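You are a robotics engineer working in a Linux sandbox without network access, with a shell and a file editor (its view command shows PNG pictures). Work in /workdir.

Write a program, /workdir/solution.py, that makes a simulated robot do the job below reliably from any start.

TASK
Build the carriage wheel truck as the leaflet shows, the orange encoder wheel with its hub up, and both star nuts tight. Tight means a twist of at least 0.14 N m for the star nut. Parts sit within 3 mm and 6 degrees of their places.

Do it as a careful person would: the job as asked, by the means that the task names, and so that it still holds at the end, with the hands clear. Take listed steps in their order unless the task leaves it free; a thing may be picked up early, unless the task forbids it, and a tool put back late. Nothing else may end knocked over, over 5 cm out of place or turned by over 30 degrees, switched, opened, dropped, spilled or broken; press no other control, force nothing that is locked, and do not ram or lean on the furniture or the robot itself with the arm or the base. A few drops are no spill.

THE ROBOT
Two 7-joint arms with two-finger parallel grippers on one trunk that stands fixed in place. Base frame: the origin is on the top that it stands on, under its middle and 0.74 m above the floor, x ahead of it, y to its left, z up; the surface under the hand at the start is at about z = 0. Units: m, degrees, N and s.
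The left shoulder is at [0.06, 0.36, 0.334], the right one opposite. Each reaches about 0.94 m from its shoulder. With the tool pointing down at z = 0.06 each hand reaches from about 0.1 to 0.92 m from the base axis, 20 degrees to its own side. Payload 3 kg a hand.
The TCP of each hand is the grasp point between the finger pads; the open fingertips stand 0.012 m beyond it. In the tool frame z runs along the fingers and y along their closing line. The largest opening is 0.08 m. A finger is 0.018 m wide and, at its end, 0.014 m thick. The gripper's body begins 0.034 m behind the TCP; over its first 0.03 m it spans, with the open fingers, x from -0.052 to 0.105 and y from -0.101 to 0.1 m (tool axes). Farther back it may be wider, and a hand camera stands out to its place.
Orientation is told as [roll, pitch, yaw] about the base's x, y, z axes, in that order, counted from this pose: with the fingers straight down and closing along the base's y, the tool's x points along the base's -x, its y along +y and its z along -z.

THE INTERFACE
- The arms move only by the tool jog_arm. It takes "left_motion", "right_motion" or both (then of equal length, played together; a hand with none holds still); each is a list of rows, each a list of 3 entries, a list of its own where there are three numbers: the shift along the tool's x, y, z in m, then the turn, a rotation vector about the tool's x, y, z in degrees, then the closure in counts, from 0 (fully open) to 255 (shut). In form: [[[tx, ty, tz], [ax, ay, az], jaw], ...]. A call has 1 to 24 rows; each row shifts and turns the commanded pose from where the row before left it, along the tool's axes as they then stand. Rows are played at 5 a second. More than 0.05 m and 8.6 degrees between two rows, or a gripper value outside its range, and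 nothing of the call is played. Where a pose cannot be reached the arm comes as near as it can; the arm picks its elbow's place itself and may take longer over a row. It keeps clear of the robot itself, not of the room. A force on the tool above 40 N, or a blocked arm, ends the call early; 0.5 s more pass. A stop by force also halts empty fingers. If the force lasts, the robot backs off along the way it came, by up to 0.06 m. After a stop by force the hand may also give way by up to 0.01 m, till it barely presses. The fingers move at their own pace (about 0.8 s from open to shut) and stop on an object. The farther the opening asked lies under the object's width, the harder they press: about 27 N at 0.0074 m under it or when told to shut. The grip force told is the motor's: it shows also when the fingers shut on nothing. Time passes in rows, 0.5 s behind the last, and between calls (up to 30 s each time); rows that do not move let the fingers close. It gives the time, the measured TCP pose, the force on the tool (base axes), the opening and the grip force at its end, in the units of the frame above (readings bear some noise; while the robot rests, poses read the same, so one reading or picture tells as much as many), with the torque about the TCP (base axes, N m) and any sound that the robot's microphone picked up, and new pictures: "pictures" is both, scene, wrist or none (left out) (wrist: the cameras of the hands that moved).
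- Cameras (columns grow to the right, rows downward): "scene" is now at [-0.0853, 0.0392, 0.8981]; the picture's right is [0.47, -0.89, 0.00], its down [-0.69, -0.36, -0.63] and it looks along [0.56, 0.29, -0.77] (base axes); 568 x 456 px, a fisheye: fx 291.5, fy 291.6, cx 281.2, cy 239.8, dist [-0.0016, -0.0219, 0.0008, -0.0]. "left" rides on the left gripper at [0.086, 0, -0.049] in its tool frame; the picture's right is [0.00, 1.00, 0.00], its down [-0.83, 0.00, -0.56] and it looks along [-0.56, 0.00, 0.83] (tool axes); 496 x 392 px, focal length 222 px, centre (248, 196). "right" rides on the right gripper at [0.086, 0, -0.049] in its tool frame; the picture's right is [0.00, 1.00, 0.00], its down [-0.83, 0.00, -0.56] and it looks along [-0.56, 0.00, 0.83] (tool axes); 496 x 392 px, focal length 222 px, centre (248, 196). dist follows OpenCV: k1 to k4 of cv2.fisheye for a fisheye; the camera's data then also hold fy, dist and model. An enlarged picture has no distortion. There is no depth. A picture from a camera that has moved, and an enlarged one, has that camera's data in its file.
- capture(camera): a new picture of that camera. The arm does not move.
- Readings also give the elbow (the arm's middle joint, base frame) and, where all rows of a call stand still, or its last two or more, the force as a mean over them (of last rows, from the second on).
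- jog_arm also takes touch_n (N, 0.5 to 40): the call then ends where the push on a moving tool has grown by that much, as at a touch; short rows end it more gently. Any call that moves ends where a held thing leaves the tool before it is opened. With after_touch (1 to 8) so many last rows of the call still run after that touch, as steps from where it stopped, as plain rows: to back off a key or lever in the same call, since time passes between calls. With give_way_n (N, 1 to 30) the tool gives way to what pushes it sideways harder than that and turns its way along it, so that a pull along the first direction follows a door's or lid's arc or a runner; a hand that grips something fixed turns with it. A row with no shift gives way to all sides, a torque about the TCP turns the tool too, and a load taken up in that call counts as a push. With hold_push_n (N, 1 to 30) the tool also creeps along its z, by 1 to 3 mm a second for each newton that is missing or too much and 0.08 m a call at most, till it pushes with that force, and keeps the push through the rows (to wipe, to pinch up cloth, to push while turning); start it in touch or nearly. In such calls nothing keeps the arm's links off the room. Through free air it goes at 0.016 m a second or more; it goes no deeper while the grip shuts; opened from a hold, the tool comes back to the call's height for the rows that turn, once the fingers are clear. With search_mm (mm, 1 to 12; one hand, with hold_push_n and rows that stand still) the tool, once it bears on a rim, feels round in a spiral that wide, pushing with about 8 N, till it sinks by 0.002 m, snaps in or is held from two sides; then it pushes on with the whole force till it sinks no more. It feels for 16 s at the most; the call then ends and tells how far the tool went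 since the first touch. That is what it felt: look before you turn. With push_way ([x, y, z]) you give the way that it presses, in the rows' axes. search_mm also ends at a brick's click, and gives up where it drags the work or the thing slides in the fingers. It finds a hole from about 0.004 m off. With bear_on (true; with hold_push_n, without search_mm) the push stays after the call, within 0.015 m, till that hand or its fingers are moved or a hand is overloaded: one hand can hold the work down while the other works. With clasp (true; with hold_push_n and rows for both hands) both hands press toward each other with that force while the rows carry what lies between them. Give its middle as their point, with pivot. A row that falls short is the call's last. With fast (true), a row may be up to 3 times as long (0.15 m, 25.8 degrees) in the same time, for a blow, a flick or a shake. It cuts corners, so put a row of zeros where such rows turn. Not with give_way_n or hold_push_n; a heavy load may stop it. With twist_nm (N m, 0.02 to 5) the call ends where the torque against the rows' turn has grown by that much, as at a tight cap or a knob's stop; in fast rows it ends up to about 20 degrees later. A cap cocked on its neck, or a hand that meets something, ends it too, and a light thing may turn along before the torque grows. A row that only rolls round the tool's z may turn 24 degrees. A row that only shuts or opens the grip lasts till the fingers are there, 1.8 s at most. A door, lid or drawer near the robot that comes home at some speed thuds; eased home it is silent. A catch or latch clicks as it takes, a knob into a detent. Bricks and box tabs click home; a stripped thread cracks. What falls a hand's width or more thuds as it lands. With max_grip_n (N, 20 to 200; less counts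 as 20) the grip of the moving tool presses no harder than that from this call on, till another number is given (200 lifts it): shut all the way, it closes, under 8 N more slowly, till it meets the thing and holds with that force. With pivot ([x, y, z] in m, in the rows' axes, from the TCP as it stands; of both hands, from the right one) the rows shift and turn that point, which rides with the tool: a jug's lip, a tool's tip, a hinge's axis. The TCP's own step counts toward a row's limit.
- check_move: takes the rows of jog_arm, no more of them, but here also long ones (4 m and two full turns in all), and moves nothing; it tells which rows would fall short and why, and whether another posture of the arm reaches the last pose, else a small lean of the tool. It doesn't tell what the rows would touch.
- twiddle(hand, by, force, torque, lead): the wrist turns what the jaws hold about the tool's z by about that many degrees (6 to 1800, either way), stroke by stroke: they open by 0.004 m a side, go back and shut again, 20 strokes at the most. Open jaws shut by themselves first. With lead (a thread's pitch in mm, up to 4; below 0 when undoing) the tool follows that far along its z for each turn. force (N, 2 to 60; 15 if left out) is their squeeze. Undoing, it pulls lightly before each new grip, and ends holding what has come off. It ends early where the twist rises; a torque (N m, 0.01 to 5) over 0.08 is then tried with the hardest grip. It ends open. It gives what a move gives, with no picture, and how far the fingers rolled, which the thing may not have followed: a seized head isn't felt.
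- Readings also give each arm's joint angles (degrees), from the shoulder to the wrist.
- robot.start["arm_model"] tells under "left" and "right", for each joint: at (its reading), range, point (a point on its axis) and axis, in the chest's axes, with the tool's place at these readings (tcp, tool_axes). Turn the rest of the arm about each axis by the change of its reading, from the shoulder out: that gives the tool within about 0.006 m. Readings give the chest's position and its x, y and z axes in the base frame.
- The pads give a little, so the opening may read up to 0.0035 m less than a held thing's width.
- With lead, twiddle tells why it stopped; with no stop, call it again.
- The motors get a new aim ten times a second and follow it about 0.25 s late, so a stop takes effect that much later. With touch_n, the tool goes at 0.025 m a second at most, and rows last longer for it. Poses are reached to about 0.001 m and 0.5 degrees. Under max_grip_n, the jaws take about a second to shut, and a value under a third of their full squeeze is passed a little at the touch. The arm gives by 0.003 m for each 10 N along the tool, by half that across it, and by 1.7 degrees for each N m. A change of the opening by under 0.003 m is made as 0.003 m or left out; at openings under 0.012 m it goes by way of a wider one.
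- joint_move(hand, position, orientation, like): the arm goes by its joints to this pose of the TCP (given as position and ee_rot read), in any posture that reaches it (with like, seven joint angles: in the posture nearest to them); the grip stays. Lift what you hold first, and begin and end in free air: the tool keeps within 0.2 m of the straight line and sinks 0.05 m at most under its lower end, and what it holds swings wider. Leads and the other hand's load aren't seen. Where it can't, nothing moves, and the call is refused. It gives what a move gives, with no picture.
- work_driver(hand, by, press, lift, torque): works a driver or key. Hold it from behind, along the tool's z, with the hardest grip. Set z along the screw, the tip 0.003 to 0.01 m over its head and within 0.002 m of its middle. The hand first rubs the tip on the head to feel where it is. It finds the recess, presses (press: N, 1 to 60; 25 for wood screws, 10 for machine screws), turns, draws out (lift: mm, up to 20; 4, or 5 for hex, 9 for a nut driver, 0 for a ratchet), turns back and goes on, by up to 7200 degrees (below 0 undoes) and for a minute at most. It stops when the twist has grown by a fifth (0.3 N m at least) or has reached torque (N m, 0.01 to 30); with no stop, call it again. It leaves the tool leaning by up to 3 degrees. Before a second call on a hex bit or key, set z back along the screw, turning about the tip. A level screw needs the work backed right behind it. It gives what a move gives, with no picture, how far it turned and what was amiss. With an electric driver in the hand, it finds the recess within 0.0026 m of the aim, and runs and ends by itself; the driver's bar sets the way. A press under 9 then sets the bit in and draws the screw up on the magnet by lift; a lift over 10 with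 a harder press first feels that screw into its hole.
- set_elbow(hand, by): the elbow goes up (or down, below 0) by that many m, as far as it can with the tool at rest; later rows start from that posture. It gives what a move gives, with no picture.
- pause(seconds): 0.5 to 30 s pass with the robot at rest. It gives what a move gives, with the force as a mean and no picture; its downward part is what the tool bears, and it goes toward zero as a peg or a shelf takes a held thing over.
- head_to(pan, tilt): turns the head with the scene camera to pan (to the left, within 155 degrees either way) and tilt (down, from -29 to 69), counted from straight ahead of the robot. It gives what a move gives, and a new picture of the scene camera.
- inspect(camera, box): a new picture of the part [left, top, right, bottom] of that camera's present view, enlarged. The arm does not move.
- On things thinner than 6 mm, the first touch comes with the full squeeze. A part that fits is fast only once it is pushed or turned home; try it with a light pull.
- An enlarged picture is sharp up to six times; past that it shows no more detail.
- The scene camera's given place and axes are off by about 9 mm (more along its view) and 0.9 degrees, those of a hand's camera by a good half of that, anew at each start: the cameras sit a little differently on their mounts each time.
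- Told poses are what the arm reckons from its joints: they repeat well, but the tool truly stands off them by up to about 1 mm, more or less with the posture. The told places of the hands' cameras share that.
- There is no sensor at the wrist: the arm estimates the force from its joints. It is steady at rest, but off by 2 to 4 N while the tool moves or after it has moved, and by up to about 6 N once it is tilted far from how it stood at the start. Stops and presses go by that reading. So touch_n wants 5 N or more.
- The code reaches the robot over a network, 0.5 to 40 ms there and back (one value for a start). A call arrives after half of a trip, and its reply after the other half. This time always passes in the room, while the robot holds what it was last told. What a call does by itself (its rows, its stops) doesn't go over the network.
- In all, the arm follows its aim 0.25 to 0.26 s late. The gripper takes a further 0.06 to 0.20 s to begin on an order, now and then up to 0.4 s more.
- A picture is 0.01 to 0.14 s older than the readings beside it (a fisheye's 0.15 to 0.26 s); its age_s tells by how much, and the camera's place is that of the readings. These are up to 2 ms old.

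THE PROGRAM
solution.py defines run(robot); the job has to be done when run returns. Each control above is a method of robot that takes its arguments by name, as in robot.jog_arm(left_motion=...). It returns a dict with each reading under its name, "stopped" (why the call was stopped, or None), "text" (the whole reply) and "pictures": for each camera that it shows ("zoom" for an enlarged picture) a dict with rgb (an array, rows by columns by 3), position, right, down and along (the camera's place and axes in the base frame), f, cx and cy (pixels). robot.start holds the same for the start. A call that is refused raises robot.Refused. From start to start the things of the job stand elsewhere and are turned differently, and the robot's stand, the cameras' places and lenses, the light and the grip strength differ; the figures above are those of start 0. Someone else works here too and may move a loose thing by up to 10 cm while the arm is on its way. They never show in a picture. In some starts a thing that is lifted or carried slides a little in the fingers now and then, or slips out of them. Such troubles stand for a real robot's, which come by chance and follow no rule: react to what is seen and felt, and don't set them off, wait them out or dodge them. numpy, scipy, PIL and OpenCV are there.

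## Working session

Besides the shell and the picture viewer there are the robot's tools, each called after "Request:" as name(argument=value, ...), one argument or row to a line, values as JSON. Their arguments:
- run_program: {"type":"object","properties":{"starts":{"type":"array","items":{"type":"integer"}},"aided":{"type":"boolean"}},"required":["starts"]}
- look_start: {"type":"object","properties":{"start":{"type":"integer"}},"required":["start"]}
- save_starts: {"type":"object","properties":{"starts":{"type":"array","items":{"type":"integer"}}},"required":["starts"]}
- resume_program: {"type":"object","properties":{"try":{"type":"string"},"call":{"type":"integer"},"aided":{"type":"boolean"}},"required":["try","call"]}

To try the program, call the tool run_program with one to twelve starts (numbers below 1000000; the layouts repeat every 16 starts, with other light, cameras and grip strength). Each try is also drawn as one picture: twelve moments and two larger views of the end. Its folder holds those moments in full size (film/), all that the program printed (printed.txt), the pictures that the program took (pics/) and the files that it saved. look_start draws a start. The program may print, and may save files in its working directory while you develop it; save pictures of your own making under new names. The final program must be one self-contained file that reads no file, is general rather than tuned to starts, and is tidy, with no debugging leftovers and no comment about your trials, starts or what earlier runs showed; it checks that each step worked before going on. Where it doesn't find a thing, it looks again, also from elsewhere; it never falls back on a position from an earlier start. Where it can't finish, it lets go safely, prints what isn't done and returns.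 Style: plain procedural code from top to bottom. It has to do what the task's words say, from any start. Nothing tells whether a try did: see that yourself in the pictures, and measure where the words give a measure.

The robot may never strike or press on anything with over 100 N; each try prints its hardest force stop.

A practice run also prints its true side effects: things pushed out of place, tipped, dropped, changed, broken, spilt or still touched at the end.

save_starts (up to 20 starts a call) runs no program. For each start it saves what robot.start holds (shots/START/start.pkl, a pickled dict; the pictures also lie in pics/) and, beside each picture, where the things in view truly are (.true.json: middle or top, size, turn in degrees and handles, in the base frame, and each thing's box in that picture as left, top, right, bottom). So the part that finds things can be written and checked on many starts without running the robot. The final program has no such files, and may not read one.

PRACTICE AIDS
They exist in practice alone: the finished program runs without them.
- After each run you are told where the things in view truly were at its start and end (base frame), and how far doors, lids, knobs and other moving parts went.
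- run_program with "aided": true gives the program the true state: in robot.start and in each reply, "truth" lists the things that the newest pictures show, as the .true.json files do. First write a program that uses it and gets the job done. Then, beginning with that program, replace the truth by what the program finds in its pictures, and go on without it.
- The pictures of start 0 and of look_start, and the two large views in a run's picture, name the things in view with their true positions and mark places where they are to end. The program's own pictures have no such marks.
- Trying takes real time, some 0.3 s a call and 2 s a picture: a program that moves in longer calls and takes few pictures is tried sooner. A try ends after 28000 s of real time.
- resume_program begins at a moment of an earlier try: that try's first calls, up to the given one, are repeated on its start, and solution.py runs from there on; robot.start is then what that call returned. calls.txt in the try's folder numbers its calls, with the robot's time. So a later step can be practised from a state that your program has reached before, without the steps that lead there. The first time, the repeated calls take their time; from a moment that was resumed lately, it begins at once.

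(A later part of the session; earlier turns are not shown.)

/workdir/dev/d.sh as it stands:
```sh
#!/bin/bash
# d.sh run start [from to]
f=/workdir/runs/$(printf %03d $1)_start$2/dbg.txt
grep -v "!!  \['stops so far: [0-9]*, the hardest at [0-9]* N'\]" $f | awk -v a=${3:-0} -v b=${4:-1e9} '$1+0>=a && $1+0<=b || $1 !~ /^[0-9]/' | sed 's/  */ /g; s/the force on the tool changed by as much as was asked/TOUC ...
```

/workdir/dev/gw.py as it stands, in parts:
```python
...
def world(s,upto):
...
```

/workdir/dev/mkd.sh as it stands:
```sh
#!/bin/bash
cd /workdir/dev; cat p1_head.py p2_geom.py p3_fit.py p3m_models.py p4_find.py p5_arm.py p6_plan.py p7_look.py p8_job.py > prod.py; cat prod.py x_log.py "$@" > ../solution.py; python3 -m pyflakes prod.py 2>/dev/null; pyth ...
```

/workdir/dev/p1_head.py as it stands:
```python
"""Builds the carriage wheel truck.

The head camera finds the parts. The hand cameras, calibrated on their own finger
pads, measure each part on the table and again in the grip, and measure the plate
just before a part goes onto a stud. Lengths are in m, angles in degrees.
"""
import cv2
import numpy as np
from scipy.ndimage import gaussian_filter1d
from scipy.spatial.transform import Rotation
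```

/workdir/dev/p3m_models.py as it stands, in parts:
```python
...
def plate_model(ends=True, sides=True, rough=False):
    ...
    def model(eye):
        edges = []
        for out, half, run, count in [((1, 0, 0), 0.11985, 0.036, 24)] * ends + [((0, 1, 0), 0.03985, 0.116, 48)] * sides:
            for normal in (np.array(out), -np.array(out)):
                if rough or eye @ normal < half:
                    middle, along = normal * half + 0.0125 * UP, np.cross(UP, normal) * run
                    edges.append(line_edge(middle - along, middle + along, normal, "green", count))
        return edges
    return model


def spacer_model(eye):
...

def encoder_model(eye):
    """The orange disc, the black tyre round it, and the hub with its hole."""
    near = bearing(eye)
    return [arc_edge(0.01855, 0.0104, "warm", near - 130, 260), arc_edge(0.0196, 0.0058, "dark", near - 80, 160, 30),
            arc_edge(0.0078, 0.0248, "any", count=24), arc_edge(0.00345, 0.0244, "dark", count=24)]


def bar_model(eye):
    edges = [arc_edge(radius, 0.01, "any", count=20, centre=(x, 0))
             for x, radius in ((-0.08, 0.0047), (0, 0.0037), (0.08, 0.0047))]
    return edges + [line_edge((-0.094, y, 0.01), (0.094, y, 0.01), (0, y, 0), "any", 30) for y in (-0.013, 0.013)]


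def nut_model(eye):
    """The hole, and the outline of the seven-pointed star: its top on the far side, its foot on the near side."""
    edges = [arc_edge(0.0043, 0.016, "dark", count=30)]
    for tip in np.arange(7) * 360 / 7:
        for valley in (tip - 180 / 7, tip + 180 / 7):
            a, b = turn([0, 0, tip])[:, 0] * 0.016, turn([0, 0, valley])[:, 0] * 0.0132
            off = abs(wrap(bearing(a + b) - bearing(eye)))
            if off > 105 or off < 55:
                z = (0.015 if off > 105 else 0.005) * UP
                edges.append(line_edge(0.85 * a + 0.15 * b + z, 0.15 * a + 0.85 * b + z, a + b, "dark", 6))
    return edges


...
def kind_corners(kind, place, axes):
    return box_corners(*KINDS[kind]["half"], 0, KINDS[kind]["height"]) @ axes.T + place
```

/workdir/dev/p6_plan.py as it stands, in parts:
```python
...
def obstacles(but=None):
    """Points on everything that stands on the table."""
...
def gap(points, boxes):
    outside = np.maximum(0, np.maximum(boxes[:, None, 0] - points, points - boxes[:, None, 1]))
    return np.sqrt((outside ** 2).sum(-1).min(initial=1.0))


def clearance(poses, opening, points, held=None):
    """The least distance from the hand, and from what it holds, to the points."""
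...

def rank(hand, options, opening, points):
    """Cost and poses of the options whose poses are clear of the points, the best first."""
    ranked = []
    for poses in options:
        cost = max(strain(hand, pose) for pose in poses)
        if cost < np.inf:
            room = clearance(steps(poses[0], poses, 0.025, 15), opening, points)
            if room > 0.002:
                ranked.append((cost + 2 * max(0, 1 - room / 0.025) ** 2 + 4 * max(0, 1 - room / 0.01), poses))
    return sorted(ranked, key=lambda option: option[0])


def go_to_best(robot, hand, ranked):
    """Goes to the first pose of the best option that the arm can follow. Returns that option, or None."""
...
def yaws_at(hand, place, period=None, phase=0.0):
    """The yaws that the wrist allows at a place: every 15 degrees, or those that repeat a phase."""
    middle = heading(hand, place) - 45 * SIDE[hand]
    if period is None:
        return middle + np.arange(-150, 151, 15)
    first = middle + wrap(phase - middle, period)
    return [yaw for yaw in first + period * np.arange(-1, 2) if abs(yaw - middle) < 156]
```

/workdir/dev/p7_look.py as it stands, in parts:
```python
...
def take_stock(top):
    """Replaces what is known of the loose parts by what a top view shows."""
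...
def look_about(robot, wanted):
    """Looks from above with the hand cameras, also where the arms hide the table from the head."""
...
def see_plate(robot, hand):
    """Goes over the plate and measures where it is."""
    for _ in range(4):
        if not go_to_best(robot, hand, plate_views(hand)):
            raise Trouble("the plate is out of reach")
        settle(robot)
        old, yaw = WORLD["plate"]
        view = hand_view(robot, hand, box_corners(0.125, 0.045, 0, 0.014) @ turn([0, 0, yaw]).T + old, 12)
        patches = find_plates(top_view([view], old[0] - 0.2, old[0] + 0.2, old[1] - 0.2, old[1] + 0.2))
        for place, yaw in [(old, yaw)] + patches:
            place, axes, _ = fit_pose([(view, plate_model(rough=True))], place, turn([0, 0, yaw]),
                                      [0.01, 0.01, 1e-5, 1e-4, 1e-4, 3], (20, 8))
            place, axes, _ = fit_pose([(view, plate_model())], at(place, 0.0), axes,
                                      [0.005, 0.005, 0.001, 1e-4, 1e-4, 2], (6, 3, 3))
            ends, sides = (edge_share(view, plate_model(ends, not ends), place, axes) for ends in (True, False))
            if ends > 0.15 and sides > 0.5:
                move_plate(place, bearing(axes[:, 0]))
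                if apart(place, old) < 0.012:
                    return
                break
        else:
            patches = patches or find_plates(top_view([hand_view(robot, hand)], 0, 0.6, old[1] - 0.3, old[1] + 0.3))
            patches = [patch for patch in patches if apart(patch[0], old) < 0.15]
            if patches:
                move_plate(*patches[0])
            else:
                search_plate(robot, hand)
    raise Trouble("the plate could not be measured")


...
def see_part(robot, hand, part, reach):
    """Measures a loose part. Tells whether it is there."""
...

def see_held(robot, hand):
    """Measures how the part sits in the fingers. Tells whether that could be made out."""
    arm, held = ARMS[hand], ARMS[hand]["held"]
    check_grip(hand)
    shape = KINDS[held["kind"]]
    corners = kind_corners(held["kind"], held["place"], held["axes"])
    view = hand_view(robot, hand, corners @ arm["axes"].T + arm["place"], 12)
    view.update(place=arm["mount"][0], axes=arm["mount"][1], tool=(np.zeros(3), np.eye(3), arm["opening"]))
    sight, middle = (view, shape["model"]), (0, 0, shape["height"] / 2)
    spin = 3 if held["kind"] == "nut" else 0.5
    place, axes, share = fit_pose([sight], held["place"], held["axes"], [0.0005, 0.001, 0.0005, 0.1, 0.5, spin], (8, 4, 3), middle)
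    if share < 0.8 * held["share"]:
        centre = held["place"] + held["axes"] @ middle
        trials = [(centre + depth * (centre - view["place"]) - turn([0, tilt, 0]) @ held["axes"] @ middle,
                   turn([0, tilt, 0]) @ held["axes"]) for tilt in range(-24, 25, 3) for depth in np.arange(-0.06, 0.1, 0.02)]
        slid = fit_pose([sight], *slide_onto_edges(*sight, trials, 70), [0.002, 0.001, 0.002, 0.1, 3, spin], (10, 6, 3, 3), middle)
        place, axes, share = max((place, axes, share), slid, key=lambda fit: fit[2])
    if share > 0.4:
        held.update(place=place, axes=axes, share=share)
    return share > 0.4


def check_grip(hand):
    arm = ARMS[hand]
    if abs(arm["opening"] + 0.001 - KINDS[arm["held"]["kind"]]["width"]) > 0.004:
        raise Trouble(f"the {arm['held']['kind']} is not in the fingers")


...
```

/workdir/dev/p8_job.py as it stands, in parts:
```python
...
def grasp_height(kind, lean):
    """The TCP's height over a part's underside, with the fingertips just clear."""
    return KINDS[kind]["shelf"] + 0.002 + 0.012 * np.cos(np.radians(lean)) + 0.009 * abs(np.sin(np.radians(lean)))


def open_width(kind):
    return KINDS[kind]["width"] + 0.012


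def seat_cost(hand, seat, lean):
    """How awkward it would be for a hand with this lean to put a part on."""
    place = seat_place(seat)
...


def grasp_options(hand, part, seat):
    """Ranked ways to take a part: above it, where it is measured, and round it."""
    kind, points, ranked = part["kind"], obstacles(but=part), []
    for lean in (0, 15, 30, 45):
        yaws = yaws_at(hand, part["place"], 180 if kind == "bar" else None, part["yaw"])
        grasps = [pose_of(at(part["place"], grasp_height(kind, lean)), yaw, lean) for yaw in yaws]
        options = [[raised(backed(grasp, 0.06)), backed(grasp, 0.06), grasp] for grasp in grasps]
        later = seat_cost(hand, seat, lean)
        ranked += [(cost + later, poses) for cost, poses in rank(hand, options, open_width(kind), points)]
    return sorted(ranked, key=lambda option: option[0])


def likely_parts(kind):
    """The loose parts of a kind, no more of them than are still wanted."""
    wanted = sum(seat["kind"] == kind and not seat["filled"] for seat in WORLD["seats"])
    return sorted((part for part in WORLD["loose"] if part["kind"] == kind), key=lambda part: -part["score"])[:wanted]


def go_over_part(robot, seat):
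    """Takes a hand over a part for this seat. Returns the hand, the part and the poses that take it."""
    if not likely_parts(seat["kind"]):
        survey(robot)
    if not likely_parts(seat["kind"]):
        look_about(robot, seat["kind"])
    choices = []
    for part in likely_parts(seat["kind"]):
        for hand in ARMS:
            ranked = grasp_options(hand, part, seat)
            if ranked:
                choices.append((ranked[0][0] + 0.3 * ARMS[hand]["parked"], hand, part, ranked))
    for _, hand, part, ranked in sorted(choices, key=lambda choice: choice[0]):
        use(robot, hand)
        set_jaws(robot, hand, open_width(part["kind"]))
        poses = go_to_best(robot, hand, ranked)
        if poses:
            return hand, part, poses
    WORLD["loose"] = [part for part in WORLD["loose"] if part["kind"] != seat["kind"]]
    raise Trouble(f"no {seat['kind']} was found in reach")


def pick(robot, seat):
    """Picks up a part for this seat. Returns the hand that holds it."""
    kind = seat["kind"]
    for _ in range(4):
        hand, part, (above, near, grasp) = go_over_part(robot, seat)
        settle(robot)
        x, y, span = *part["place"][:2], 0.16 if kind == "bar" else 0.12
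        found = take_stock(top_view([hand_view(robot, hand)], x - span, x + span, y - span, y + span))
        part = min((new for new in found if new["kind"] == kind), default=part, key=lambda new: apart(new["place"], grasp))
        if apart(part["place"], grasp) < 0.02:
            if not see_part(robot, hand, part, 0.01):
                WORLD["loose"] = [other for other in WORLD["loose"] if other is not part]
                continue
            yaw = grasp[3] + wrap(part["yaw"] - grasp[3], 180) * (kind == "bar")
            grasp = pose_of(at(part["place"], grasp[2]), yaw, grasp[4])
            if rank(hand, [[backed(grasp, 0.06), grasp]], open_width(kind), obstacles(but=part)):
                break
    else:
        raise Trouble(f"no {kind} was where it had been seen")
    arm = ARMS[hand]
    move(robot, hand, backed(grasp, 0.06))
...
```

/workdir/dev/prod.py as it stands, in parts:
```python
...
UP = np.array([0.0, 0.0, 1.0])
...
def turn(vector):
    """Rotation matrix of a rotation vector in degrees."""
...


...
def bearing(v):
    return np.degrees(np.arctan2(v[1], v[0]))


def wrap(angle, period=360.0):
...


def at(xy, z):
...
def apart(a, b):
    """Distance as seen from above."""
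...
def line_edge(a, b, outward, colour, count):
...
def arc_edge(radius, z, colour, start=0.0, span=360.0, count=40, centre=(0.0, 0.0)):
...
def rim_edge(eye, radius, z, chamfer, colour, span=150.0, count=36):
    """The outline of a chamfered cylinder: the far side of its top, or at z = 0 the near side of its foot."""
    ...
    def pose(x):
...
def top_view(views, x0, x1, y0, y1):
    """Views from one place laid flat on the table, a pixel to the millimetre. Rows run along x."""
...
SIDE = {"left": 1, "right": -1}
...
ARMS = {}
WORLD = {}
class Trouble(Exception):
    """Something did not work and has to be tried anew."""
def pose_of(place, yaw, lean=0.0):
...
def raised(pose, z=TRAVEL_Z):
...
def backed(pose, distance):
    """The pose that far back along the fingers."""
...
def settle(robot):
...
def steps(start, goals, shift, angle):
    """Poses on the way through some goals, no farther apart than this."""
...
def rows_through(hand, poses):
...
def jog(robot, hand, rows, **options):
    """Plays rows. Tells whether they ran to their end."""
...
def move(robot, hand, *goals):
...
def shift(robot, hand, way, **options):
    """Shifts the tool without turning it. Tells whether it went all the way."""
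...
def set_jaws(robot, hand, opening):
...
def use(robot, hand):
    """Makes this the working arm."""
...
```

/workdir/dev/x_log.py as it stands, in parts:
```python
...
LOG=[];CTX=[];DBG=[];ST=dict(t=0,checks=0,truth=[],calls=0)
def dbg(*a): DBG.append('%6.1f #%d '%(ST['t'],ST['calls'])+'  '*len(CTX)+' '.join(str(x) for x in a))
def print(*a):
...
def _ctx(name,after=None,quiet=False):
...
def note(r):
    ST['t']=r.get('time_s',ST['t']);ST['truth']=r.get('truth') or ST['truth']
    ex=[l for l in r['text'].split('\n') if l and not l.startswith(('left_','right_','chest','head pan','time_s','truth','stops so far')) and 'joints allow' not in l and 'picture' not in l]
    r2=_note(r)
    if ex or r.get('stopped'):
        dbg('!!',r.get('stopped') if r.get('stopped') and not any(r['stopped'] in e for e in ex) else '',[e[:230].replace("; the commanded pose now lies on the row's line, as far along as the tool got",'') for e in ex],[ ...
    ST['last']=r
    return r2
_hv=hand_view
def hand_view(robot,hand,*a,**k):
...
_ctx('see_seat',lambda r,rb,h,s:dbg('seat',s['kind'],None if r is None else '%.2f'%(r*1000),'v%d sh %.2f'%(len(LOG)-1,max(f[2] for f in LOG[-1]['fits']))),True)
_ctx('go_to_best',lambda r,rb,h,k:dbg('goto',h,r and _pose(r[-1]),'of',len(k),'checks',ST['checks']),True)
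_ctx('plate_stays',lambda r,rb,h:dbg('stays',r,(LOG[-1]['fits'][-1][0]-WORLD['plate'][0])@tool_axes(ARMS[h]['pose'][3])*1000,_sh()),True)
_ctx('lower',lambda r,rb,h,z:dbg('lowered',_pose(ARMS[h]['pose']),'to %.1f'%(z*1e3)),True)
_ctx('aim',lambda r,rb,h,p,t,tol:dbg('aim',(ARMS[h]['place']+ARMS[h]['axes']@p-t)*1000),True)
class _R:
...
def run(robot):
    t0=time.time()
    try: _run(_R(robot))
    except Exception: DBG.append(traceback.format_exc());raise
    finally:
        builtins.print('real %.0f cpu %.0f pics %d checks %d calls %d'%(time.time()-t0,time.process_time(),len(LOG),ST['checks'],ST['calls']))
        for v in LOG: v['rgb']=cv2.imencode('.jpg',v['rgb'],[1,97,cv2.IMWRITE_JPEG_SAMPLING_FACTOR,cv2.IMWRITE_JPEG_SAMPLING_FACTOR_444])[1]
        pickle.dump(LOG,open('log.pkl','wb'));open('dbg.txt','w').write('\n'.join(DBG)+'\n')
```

View /workdir/pics/m.png

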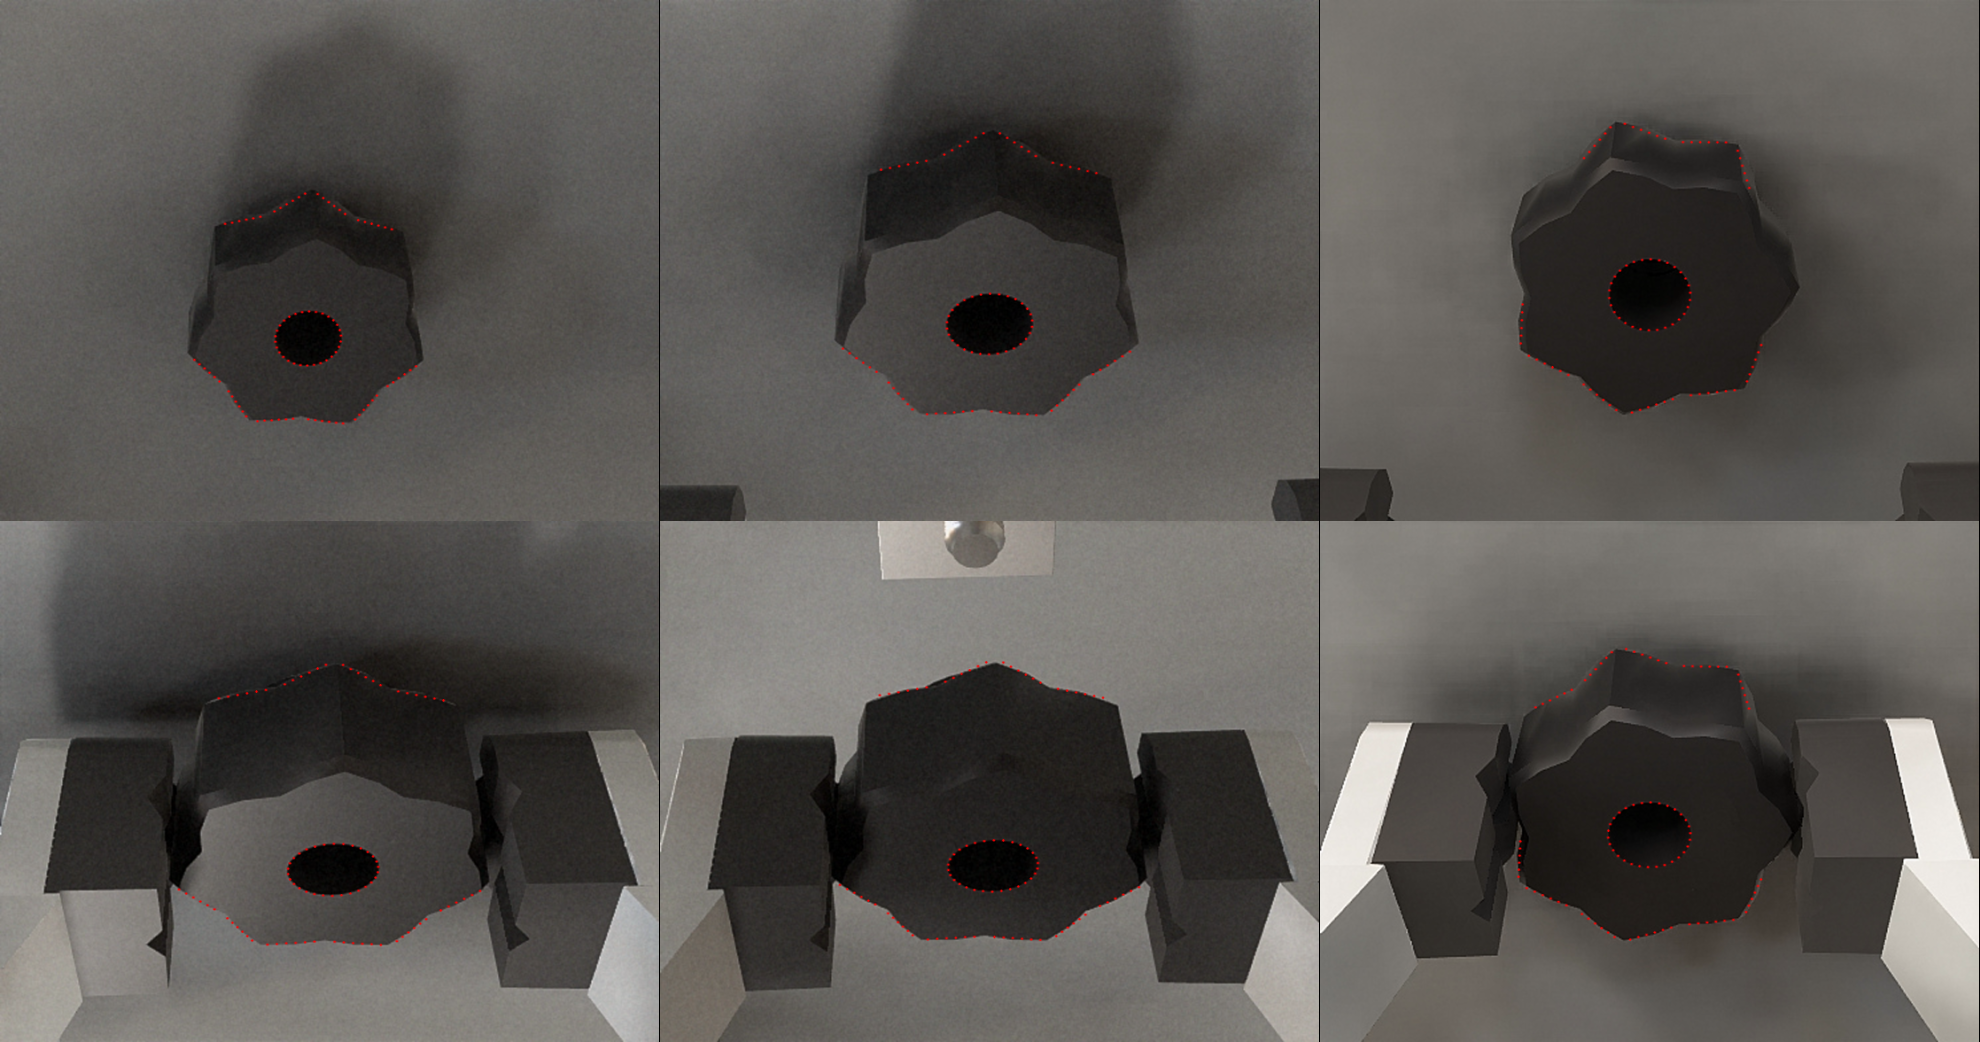

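```bash
cd /workdir/dev; cat > ed.py <<'E'
def sub(f,a,b):
    s=open(f).read(); assert s.count(a)==1,(f,a,s.count(a)); open(f,'w').write(s.replace(a,b))
def between(f,a,b,new):
    s=open(f).read(); i=s.index(a); j=s.index(b,i) if b else len(s); open(f,'w').write(s[:i]+new+s[j:])
E
python3 - <<'E'
from ed import *
between('p3m_models.py','def encoder_model','def bar_model','''def encoder_model(eye):
    """The black tyre, the hole, and the orange outline: from high up the disc's, else the hub's and the foot's."""
    near = bearing(eye)
    edges = [arc_edge(0.01846, 0.0072, "warm", near - 70, 140, 36), arc_edge(0.0195, 0.0047, "dark", near - 70, 140, 30),
             arc_edge(0.0035, 0.0243, "dark", count=24)]
    if eye[2] - 0.025 > 1.3 * np.hypot(*eye[:2]):
        return edges + [rim_edge(eye, 0.01846, 0.0111, 0.0005, "warm", 150, 30)]
    return edges + [rim_edge(eye, 0.01846, 0.0, 0.0005, "warm", 100, 24), rim_edge(eye, 0.008, 0.025, 0.0005, "warm", 120, 20)]


''')
between('p3m_models.py','            a, b = turn([0, 0, tip])','    return edges\n\n\n# half','''            a, b = turn([0, 0, tip])[:, 0], turn([0, 0, valley])[:, 0]
            off = abs(wrap(bearing(a + b) - bearing(eye)))
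            if off > 105 or off < 55:
                outer, inner, z = (0.01587, 0.01348, 0.0155) if off > 105 else (0.01556, 0.01276, 0.004)
                a, b = outer * a + z * UP, inner * b + z * UP
                edges.append(line_edge(0.85 * a + 0.15 * b, 0.15 * a + 0.85 * b, at(a + b, 0), "dark", 6))
''')
sub('p7_look.py','if ends > 0.15 and sides > 0.5:','if ends > 0.15 and sides > 0.25:')
sub('p6_plan.py','def rank(hand, options, opening, points):','def rank(hand, options, opening, points, least=0.002):')
sub('p6_plan.py','if room > 0.002:','if room > least:')
between('p8_job.py','def grasp_options','def likely_parts','''def grasp_options(hand, part, seat, points, least):
    """Ranked ways to take a part: above it, where it is measured, and round it."""
    kind, ranked = part["kind"], []
    for lean in (0, 15) if kind == "bar" else (0, 15, 30, 45):
        yaws = yaws_at(hand, part["place"], 180 if kind == "bar" else None, part["yaw"])
        grasps = [pose_of(at(part["place"], grasp_height(kind, lean)), yaw, lean) for yaw in yaws]
        options = [[raised(backed(grasp, 0.06)), backed(grasp, 0.06), grasp] for grasp in grasps]
        later = seat_cost(hand, seat, lean)
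        ranked += [(cost + later, poses) for cost, poses in rank(hand, options, open_width(kind), points, least)]
    return sorted(ranked, key=lambda option: option[0])


def slide_goals(part, seat, points):
    """Nearby spots to which the bar can slide freely, and where a hand fits round it."""
    low, box = points[points[:, 2] < 0.03] * [1, 1, 0], kind_corners("bar", 0, np.eye(3))[None, [0, -1]]
    start = pose_of(at(part["place"], 0), part["yaw"])

    def room(pose):
        return gap((low - pose[:3]) @ turn([0, 0, pose[3]]), box)

    grid = np.arange(-0.24, 0.25, 0.02)
    ways = [pose_of((x, y, 0), spin) for x in grid for y in grid for spin in range(-45, 46, 15)]
    least = min(0.012, room(start) - 0.001)
    for way in sorted(ways, key=lambda way: np.linalg.norm(way[:4] * [1, 1, 0, 0.002])):
        goal = start + way
        if room(goal) > 0.015 and clearance([raised(goal, 0.014), raised(goal, 0.014) + pose_of((0, 0, 0), 180)], 0.038, points) > 0.015:
            if min(room(pose) for pose in steps(start, [goal], 0.015, 8)) > least:
                moved = dict(part, place=goal[:3], yaw=goal[3])
                if any(cost < 4 for hand in ARMS for cost, _ in grasp_options(hand, moved, seat, points, 0.022)):
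                    yield way


def slide_bar(robot, part, seat):
    """Slides the bar under the fingertips, out of a place that is too narrow for the hand."""
    points, choices = obstacles(but=part), []
    for count, way in zip(range(25), slide_goals(part, seat, points)):
        for hand in ARMS:
            presses = [pose_of(at(part["place"], 0.008 + grasp_height("bar", lean)), yaw, lean)
                       for lean in (0, 15, 30) for yaw in yaws_at(hand, part["place"], 180, part["yaw"] + 90)]
            options = [[raised(press), press, press + way] for press in presses]
            choices += [(cost + 0.05 * count + 0.3 * ARMS[hand]["parked"], hand, poses)
                        for cost, poses in rank(hand, options, 0.06, points, 0.006)]
    for hand in sorted(ARMS, key=lambda hand: min([cost for cost, side, _ in choices if side == hand] + [np.inf])):
        ranked = sorted(((cost, poses) for cost, side, poses in choices if side == hand), key=lambda option: option[0])
        if not ranked:
            continue
        use(robot, hand)
        set_jaws(robot, hand, 0.06)
        poses = go_to_best(robot, hand, ranked)
        if poses:
            settle(robot)
            start = pose_of(at(part["place"], 0), part["yaw"])
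            if not see_again(robot, hand, part) or apart(part["place"], start) > 0.02:
                return
            error = pose_of(at(part["place"] - start[:3], 0), wrap(part["yaw"] - start[3], 180))
            move(robot, hand, raised(poses[1] + error, poses[1][2] + 0.008))
            shift(robot, hand, -0.014 * UP, touch_n=7)
            arm = ARMS[hand]
            path = steps(arm["pose"], [raised(poses[2], arm["pose"][2])], max(0.004, apart(poses[2], arm["pose"]) / 23), 3)
            jog(robot, hand, rows_through(hand, path), hold_push_n=12, push_way=(-UP @ arm["axes"]).tolist())
            part.update(place=at(arm["place"], 0), yaw=part["yaw"] + arm["pose"][3] - (poses[1] + error)[3])
            move(robot, hand, raised(arm["pose"]))
            return
    raise Trouble("the bar cannot be slid clear")


''')
between('p8_job.py','def go_over_part','    arm = ARMS[hand]\n    move(robot, hand, backed(grasp, 0.06))','''def go_over_part(robot, seat):
    """Takes a hand over a part for this seat. Returns the hand, the part and the poses that take it."""
    kind = seat["kind"]
    for _ in range(3):
        if not likely_parts(kind):
            survey(robot)
        if not likely_parts(kind):
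            look_about(robot, kind)
        choices = []
        for part in likely_parts(kind):
            for hand in ARMS:
                ranked = grasp_options(hand, part, seat, obstacles(but=part), 0.012 if kind == "bar" else 0.002)
                if ranked:
                    choices.append((ranked[0][0] + 0.3 * ARMS[hand]["parked"], hand, part, ranked))
        for _, hand, part, ranked in sorted(choices, key=lambda choice: choice[0]):
            use(robot, hand)
            set_jaws(robot, hand, open_width(kind))
            poses = go_to_best(robot, hand, ranked)
            if poses:
                return hand, part, poses
        if kind != "bar" or not likely_parts(kind):
            break
        slide_bar(robot, likely_parts(kind)[0], seat)
    WORLD["loose"] = [part for part in WORLD["loose"] if part["kind"] != kind]
    raise Trouble(f"no {kind} was found in reach")


def pick(robot, seat):
    """Picks up a part for this seat. Returns the hand that holds it."""
    kind = seat["kind"]
    for _ in range(4):
        hand, part, (above, near, grasp) = go_over_part(robot, seat)
        settle(robot)
        if see_again(robot, hand, part) and apart(part["place"], grasp) < 0.025:
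            yaw = grasp[3] + wrap(part["yaw"] - grasp[3], 180) * (kind == "bar")
            grasp = pose_of(at(part["place"], grasp[2]), yaw, grasp[4])
            if rank(hand, [[backed(grasp, 0.06), grasp]], open_width(kind), obstacles(but=part)):
                break
    else:
        raise Trouble(f"no {kind} was where it had been seen")
''')
sub('p8_job.py','''    WORLD["loose"] = [other for other in WORLD["loose"] if other is not part]
    spin''','''    forget(part)
    spin''')
sub('p7_look.py','def see_held(','''def forget(part):
    WORLD["loose"] = [other for other in WORLD["loose"] if other is not part]


def see_again(robot, hand, part):
    """Looks at a loose part and its surroundings from above. Tells whether it is still about there."""
    (x, y, _), span = part["place"], 0.2 if part["kind"] == "bar" else 0.13
    found = take_stock(top_view([hand_view(robot, hand)], x - span, x + span, y - span, y + span))
    forget(part)
    for new in found:
        if new["kind"] == part["kind"] and apart(new["place"], (x, y)) < 0.025:
            forget(new)
            part.update(new)
            break
    if not see_part(robot, hand, part, 0.01):
        return False
    WORLD["loose"].append(part)
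    return True


def see_held(''')
sub('x_log.py',"_ctx('aim',","_ctx('slide_bar',lambda r,rb,p,s:dbg('slid to',p['place']*1000,p['yaw']))\n_ctx('aim',")
sub('x_log.py',"'checks',ST['checks'])","'checks',ST['checks'],'elbows',[np.round(np.array(ST['last'][x+'_elbow'])*100).astype(int).tolist() for x in ARMS])")
sub('x_log.py',"    ST['last']=r\n","    ST['last']=r\n    for h in ARMS: ST['low']=min(ST.get('low',9),r[h+'_elbow'][2])\n")
sub('x_log.py',"builtins.print('real %.0f cpu %.0f pics %d checks %d calls %d'%(time.time()-t0,time.process_time(),len(LOG),ST['checks'],ST['calls']))","builtins.print('real %.0f cpu %.0f pics %d checks %d calls %d elbow %.2f'%(time.time()-t0,time.process_time(),len(LOG),ST['checks'],ST['calls'],ST.get('low',9)))")
E
cat > x_res.py <<'E'
_sv=survey
def survey(robot):
    if not ST.get('res'):
        ST['res']=1
        for s in WORLD['seats'][:FILLED]: s['filled']=True
        del WORLD['seats'][UPTO:]
    return _sv(robot)
_run2=run
def run(robot):
    if not all(h in (robot.start.get('pictures') or {}) for h in SIDE):
        robot.start['pictures']={h:robot.capture(camera=h)['pictures'][h] for h in SIDE}
    _run2(robot)
E
echo 'FILLED=7;UPTO=8' > x_par.py; ./mkd.sh x_res.py x_par.py
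cat > g3.py <<'E'
exec(open('gw.py').read());from lm import grid
import time
ARMS.update(left=dict(parked=True),right=dict(parked=True))
ims=[]
for s in range(16):
    t0=time.time();world(s,7);b=[p for p in WORLD['loose'] if p['kind']=='bar'][0];pts=obstacles(but=b);seat=WORLD['seats'][7]
    d=[(round(c,1),h) for h in ARMS for c,_ in grasp_options(h,b,seat,pts,0.012)[:1]]
    ch=[]
    for count,way in zip(range(25),slide_goals(b,seat,pts)):
        for hand in ARMS:
            presses = [pose_of(at(b["place"], 0.008 + grasp_height("bar", lean)), yaw, lean) for lean in (0, 15, 30) for yaw in yaws_at(hand, b["place"], 180, b["yaw"] + 90)]
            ch+=[(c+.05*count,hand,p,way) for c,p in rank(hand,[[raised(p),p,p+way] for p in presses],0.06,pts,0.006)]
    ch.sort(key=lambda c:c[0])
    print(s,d,len(ch),ch and (round(ch[0][0],1),ch[0][1],ch[0][2][1][3:],ch[0][3]),'%.0fs'%(time.time()-t0))
E
python3 g3.py
```

```text
1380 prod.py
0 [] 186 (np.float64(0.6), 'right', array([23.,  0.]), array([ -0.02,  -0.06,   0.  , -15.  ,   0.  ])) 2s
1 [(np.float64(3.1), 'left')] 246 (np.float64(0.6), 'left', array([-11.,   0.]), array([-0.02, -0.  ,  0.  ,  0.  ,  0.  ])) 1s
2 [] 200 (np.float64(1.0), 'left', array([-173.,    0.]), array([ 0.02, -0.04,  0.  , 15.  ,  0.  ])) 2s
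3 [(np.float64(2.5), 'left'), (np.float64(2.0), 'right')] 225 (np.float64(0.5), 'left', array([21.,  0.]), array([-0.02, -0.  ,  0.  ,  0.  ,  0.  ])) 1s
4 [] 250 (np.float64(0.5), 'right', array([-9.,  0.]), array([-0.02, -0.  ,  0.  ,  0.  ,  0.  ])) 1s
5 [] 192 (np.float64(0.8), 'left', array([1., 0.]), array([ -0.02,  -0.02,   0.  , -30.  ,   0.  ])) 2s
6 [] 150 (np.float64(0.7), 'left', array([11.,  0.]), array([-0.02,  0.04,  0.  , 15.  ,  0.  ])) 1s
7 [] 98 (np.float64(1.7), 'left', array([-17.,  15.]), array([-0.  , -0.14,  0.  , 15.  ,  0.  ])) 3s
8 [(np.float64(2.1), 'left'), (np.float64(3.3), 'right')] 47 (np.float64(4.2), 'left', array([-5., 30.]), array([-0.  ,  0.02,  0.  ,  0.  ,  0.  ])) 1s
9 [] 148 (np.float64(1.0), 'right', array([9., 0.]), array([-0.  , -0.14,  0.  , 30.  ,  0.  ])) 3s
10 [(np.float64(1.1), 'left'), (np.float64(1.3), 'right')] 300 (np.float64(0.7), 'left', array([-15.,   0.]), array([-0., -0.,  0.,  0.,  0.])) 1s
11 [(np.float64(0.7), 'left'), (np.float64(0.9), 'right')] 250 (np.float64(0.7), 'left', array([10.,  0.]), array([-0., -0.,  0.,  0.,  0.])) 2s
12 [] 110 (np.float64(1.4), 'left', array([-4.,  0.]), array([-0.  ,  0.22,  0.  , 15.  ,  0.  ])) 4s
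13 [(np.float64(1.2), 'left'), (np.float64(1.1), 'right')] 300 (np.float64(0.5), 'right', array([13.,  0.]), array([-0.  ,  0.02,  0.  , 15.  ,  0.  ])) 2s
14 [(np.float64(1.3), 'left'), (np.float64(1.3), 'right')] 300 (np.float64(1.0), 'left', array([-24.,   0.]), array([-0., -0.,  0.,  0.,  0.])) 0s
15 [] 150 (np.float64(1.4), 'right', array([166.,   0.]), array([-0.02, -0.1 ,  0.  ,  0.  ,  0.  ])) 3s
```

Request:
resume_program(
  try="018_start7",
  call=371,
)

```text
start 7: the program ran to its end; ended at 460 s after 89 calls; force stops 0; side effects: none; picture: runs/019_start7/film.png
truly, at the start (base frame, m): truck plate middle [0.267, 0.057, 0.038], turned -88.0 degrees; grooved wheel middle [0.405, 0.44, 0.009], turned 46.0 degrees; grooved wheel middle [0.169, -0.041, 0.009], turned -80.0 degrees; encoder wheel middle [0.305, -0.339, 0.013], turned 39.0 degrees; keeper bar middle [0.374, 0.037, 0.005], turned 73.0 degrees; star nut middle [0.406, 0.19, 0.008], turned -80.0 degrees; star nut middle [0.445, -0.21, 0.008], turned 177.0 degrees; leaflet middle [0.568, 0.163, 0.133], turned -95.0 degrees
truly, at the end (base frame, m): truck plate middle [0.267, 0.057, 0.038], turned -88.0 degrees; grooved wheel middle [0.27, -0.023, 0.033], turned -28.0 degrees; brass spacer middle [0.263, 0.137, 0.047], turned -114.0 degrees; grooved wheel middle [0.264, 0.136, 0.033], turned -23.0 degrees; encoder wheel middle [0.267, 0.056, 0.039], turned 59.0 degrees; keeper bar middle [0.267, 0.057, 0.057], turned 92.0 degrees; star nut middle [0.406, 0.19, 0.008], turned -80.0 degrees; star nut middle [0.445, -0.21, 0.008], turned 177.0 degrees
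460 done
real 83 cpu 14 pics 18 checks 8 calls 87 elbow 0.54
```

```bash
cd /workdir; ls runs | tail -2; dev/d.sh 19 7 | cut -c1-190
```

```text
018_start7
019_start7
 367.9 #0 !! ['2.70 times; it has an f, cx and cy of its own'] [('[311.4 58.0 136.0 y2.4 l-0.2]', 0.0239, [-0.5, 1.4, 0.0]), ('[330.8 -699.9 421.0 y-44.9 l0.1]', 0.0261, [-0.6, -1.2, 1.3])]
 377.3 #6 survey
 378.3 #13 stock -1 nut(416,-195)2.9 nut(373,197)2.8 bar(348,47)2.4
 388.0 #19 calibrated left [-8.4 0.92 12.22] [-0.06 0.05 -0.25] v2 sh 
 390.4 #21 goto left [286.6 65.2 135.0 y2.6 l0.0] of 54 checks 1 elbows [[8, 31, 66], [-3, -39, 65]]
 392.4 #25 goto left [311.5 57.5 135.0 y2.1 l0.0] of 58 checks 2 elbows [[10, 30, 65], [-3, -39, 65]]
 393.5 #27 plate left [266.67 56.61 0.66] 92.14 v4 sh 0.74 0.74
 393.5 #27 >>> spacer is on
 393.5 #27 >>> spacer is on
 393.5 #27 >>> wheel is on
 393.5 #27 >>> wheel is on
 393.5 #27 >>> spacer is on
 393.5 #27 >>> spacer is on
 393.5 #27 >>> encoder is on
 393.5 #27 pick ('bar', 0)
 393.5 #27 slide_bar ('bar', '') ('bar', 0)
 400.9 #30 goto left [372.6 -100.5 23.9 y-1.0 l15.0] of 41 checks 3 elbows [[18, 28, 63], [-3, -39, 65]]
 401.9 #32 stock 5 whe(258,-3)1.3 nut(406,186)3.0 bar(373,36)3.4
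 401.9 #33 part True bar [374.3 37.33 0.15] 73.3 v6 sh 1.00
 405.3 #35 !! ['row 4 (left hand): TOUCH'] [('[374.0 36.6 24.0 y-16.8 l15.0]', 0.0597, [-1.3, -0.1, 0.2])]
 411.5 #37 slid to [ 374.7 -100. 0. ] 89.20000000000003
 415.9 #40 goto left [374.7 -100.0 14.0 y-90.8 l0.0] of 2 checks 4 elbows [[21, 24, 60], [-3, -39, 65]]
 416.9 #42 stock 7 nut(446,-203)3.0 nut(288,-20)2.0 nut(447,-227)1.1 bar(375,-100)5.1
 416.9 #43 part True bar [375.24 -98.68 0.05] 89.4 v8 sh 1.00
 420.8 #47 part True bar [374.96 -98.43 0.14] 89.4 v9 sh 0.98
 420.8 #47 aim [ 0.24 -0.37 -0.54]
 425.3 #51 held True [ 0.07 -0.06 14.7 ] lean 0.3 skew 0.16 w 0.0259 v10 sh 0.99
 427.1 #53 put_on left ('bar', 0)
 430.2 #55 goto left [311.3 57.4 135.0 y2.1 l0.0] of 58 checks 5 elbows [[10, 30, 65], [-3, -39, 65]]
 431.3 #57 plate left [266.93 56.64 0.59] 92.25 v11 sh 0.47 0.47
 431.3 #57 thread_on left ('bar', 0)
 434.6 #59 goto left [267.0 56.5 70.3 y-87.9 l0.3] of 1 checks 6 elbows [[9, 30, 66], [-3, -39, 65]]
 435.6 #61 held True [ 0.03 -0.01 14.71] lean 0.4 skew 0.21 w 0.0259 v12 sh 0.92
 437.4 #64 held True [ 0.05 -0.01 14.71] lean 0.3 skew 0.19 w 0.0259 v13 sh 0.93
 437.4 #65 stays True [-0. -0.07 0.01] v14 sh 0.34
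 444.5 #73 aim [0.23 0.05 0.7 ]
 445.7 #74 lowered [266.6 56.4 84.9 y-87.8 l0.2] to 85.0
 446.7 #76 held True [ 0.08 -0.01 14.7 ] lean 0.2 skew 0.19 w 0.0259 v15 sh 0.94
 448.1 #77 lowered [266.8 56.9 70.4 y-87.8 l0.2] to 70.3
 448.1 #77 let_go left
 453.1 #81 goto left [311.5 57.5 135.0 y2.3 l0.0] of 58 checks 7 elbows [[10, 30, 65], [-3, -39, 65]]
 454.1 #83 plate left [266.84 56.48 0.46] 92.18 v16 sh 0.70 0.69
 454.1 #84 seat bar 1.87 v17 sh 0.80
 454.1 #84 >>> bar is on
 460.0 #87 >>> done
```

```bash
cd /workdir/dev; ./mkd.sh
```

```text
1380 prod.py
```

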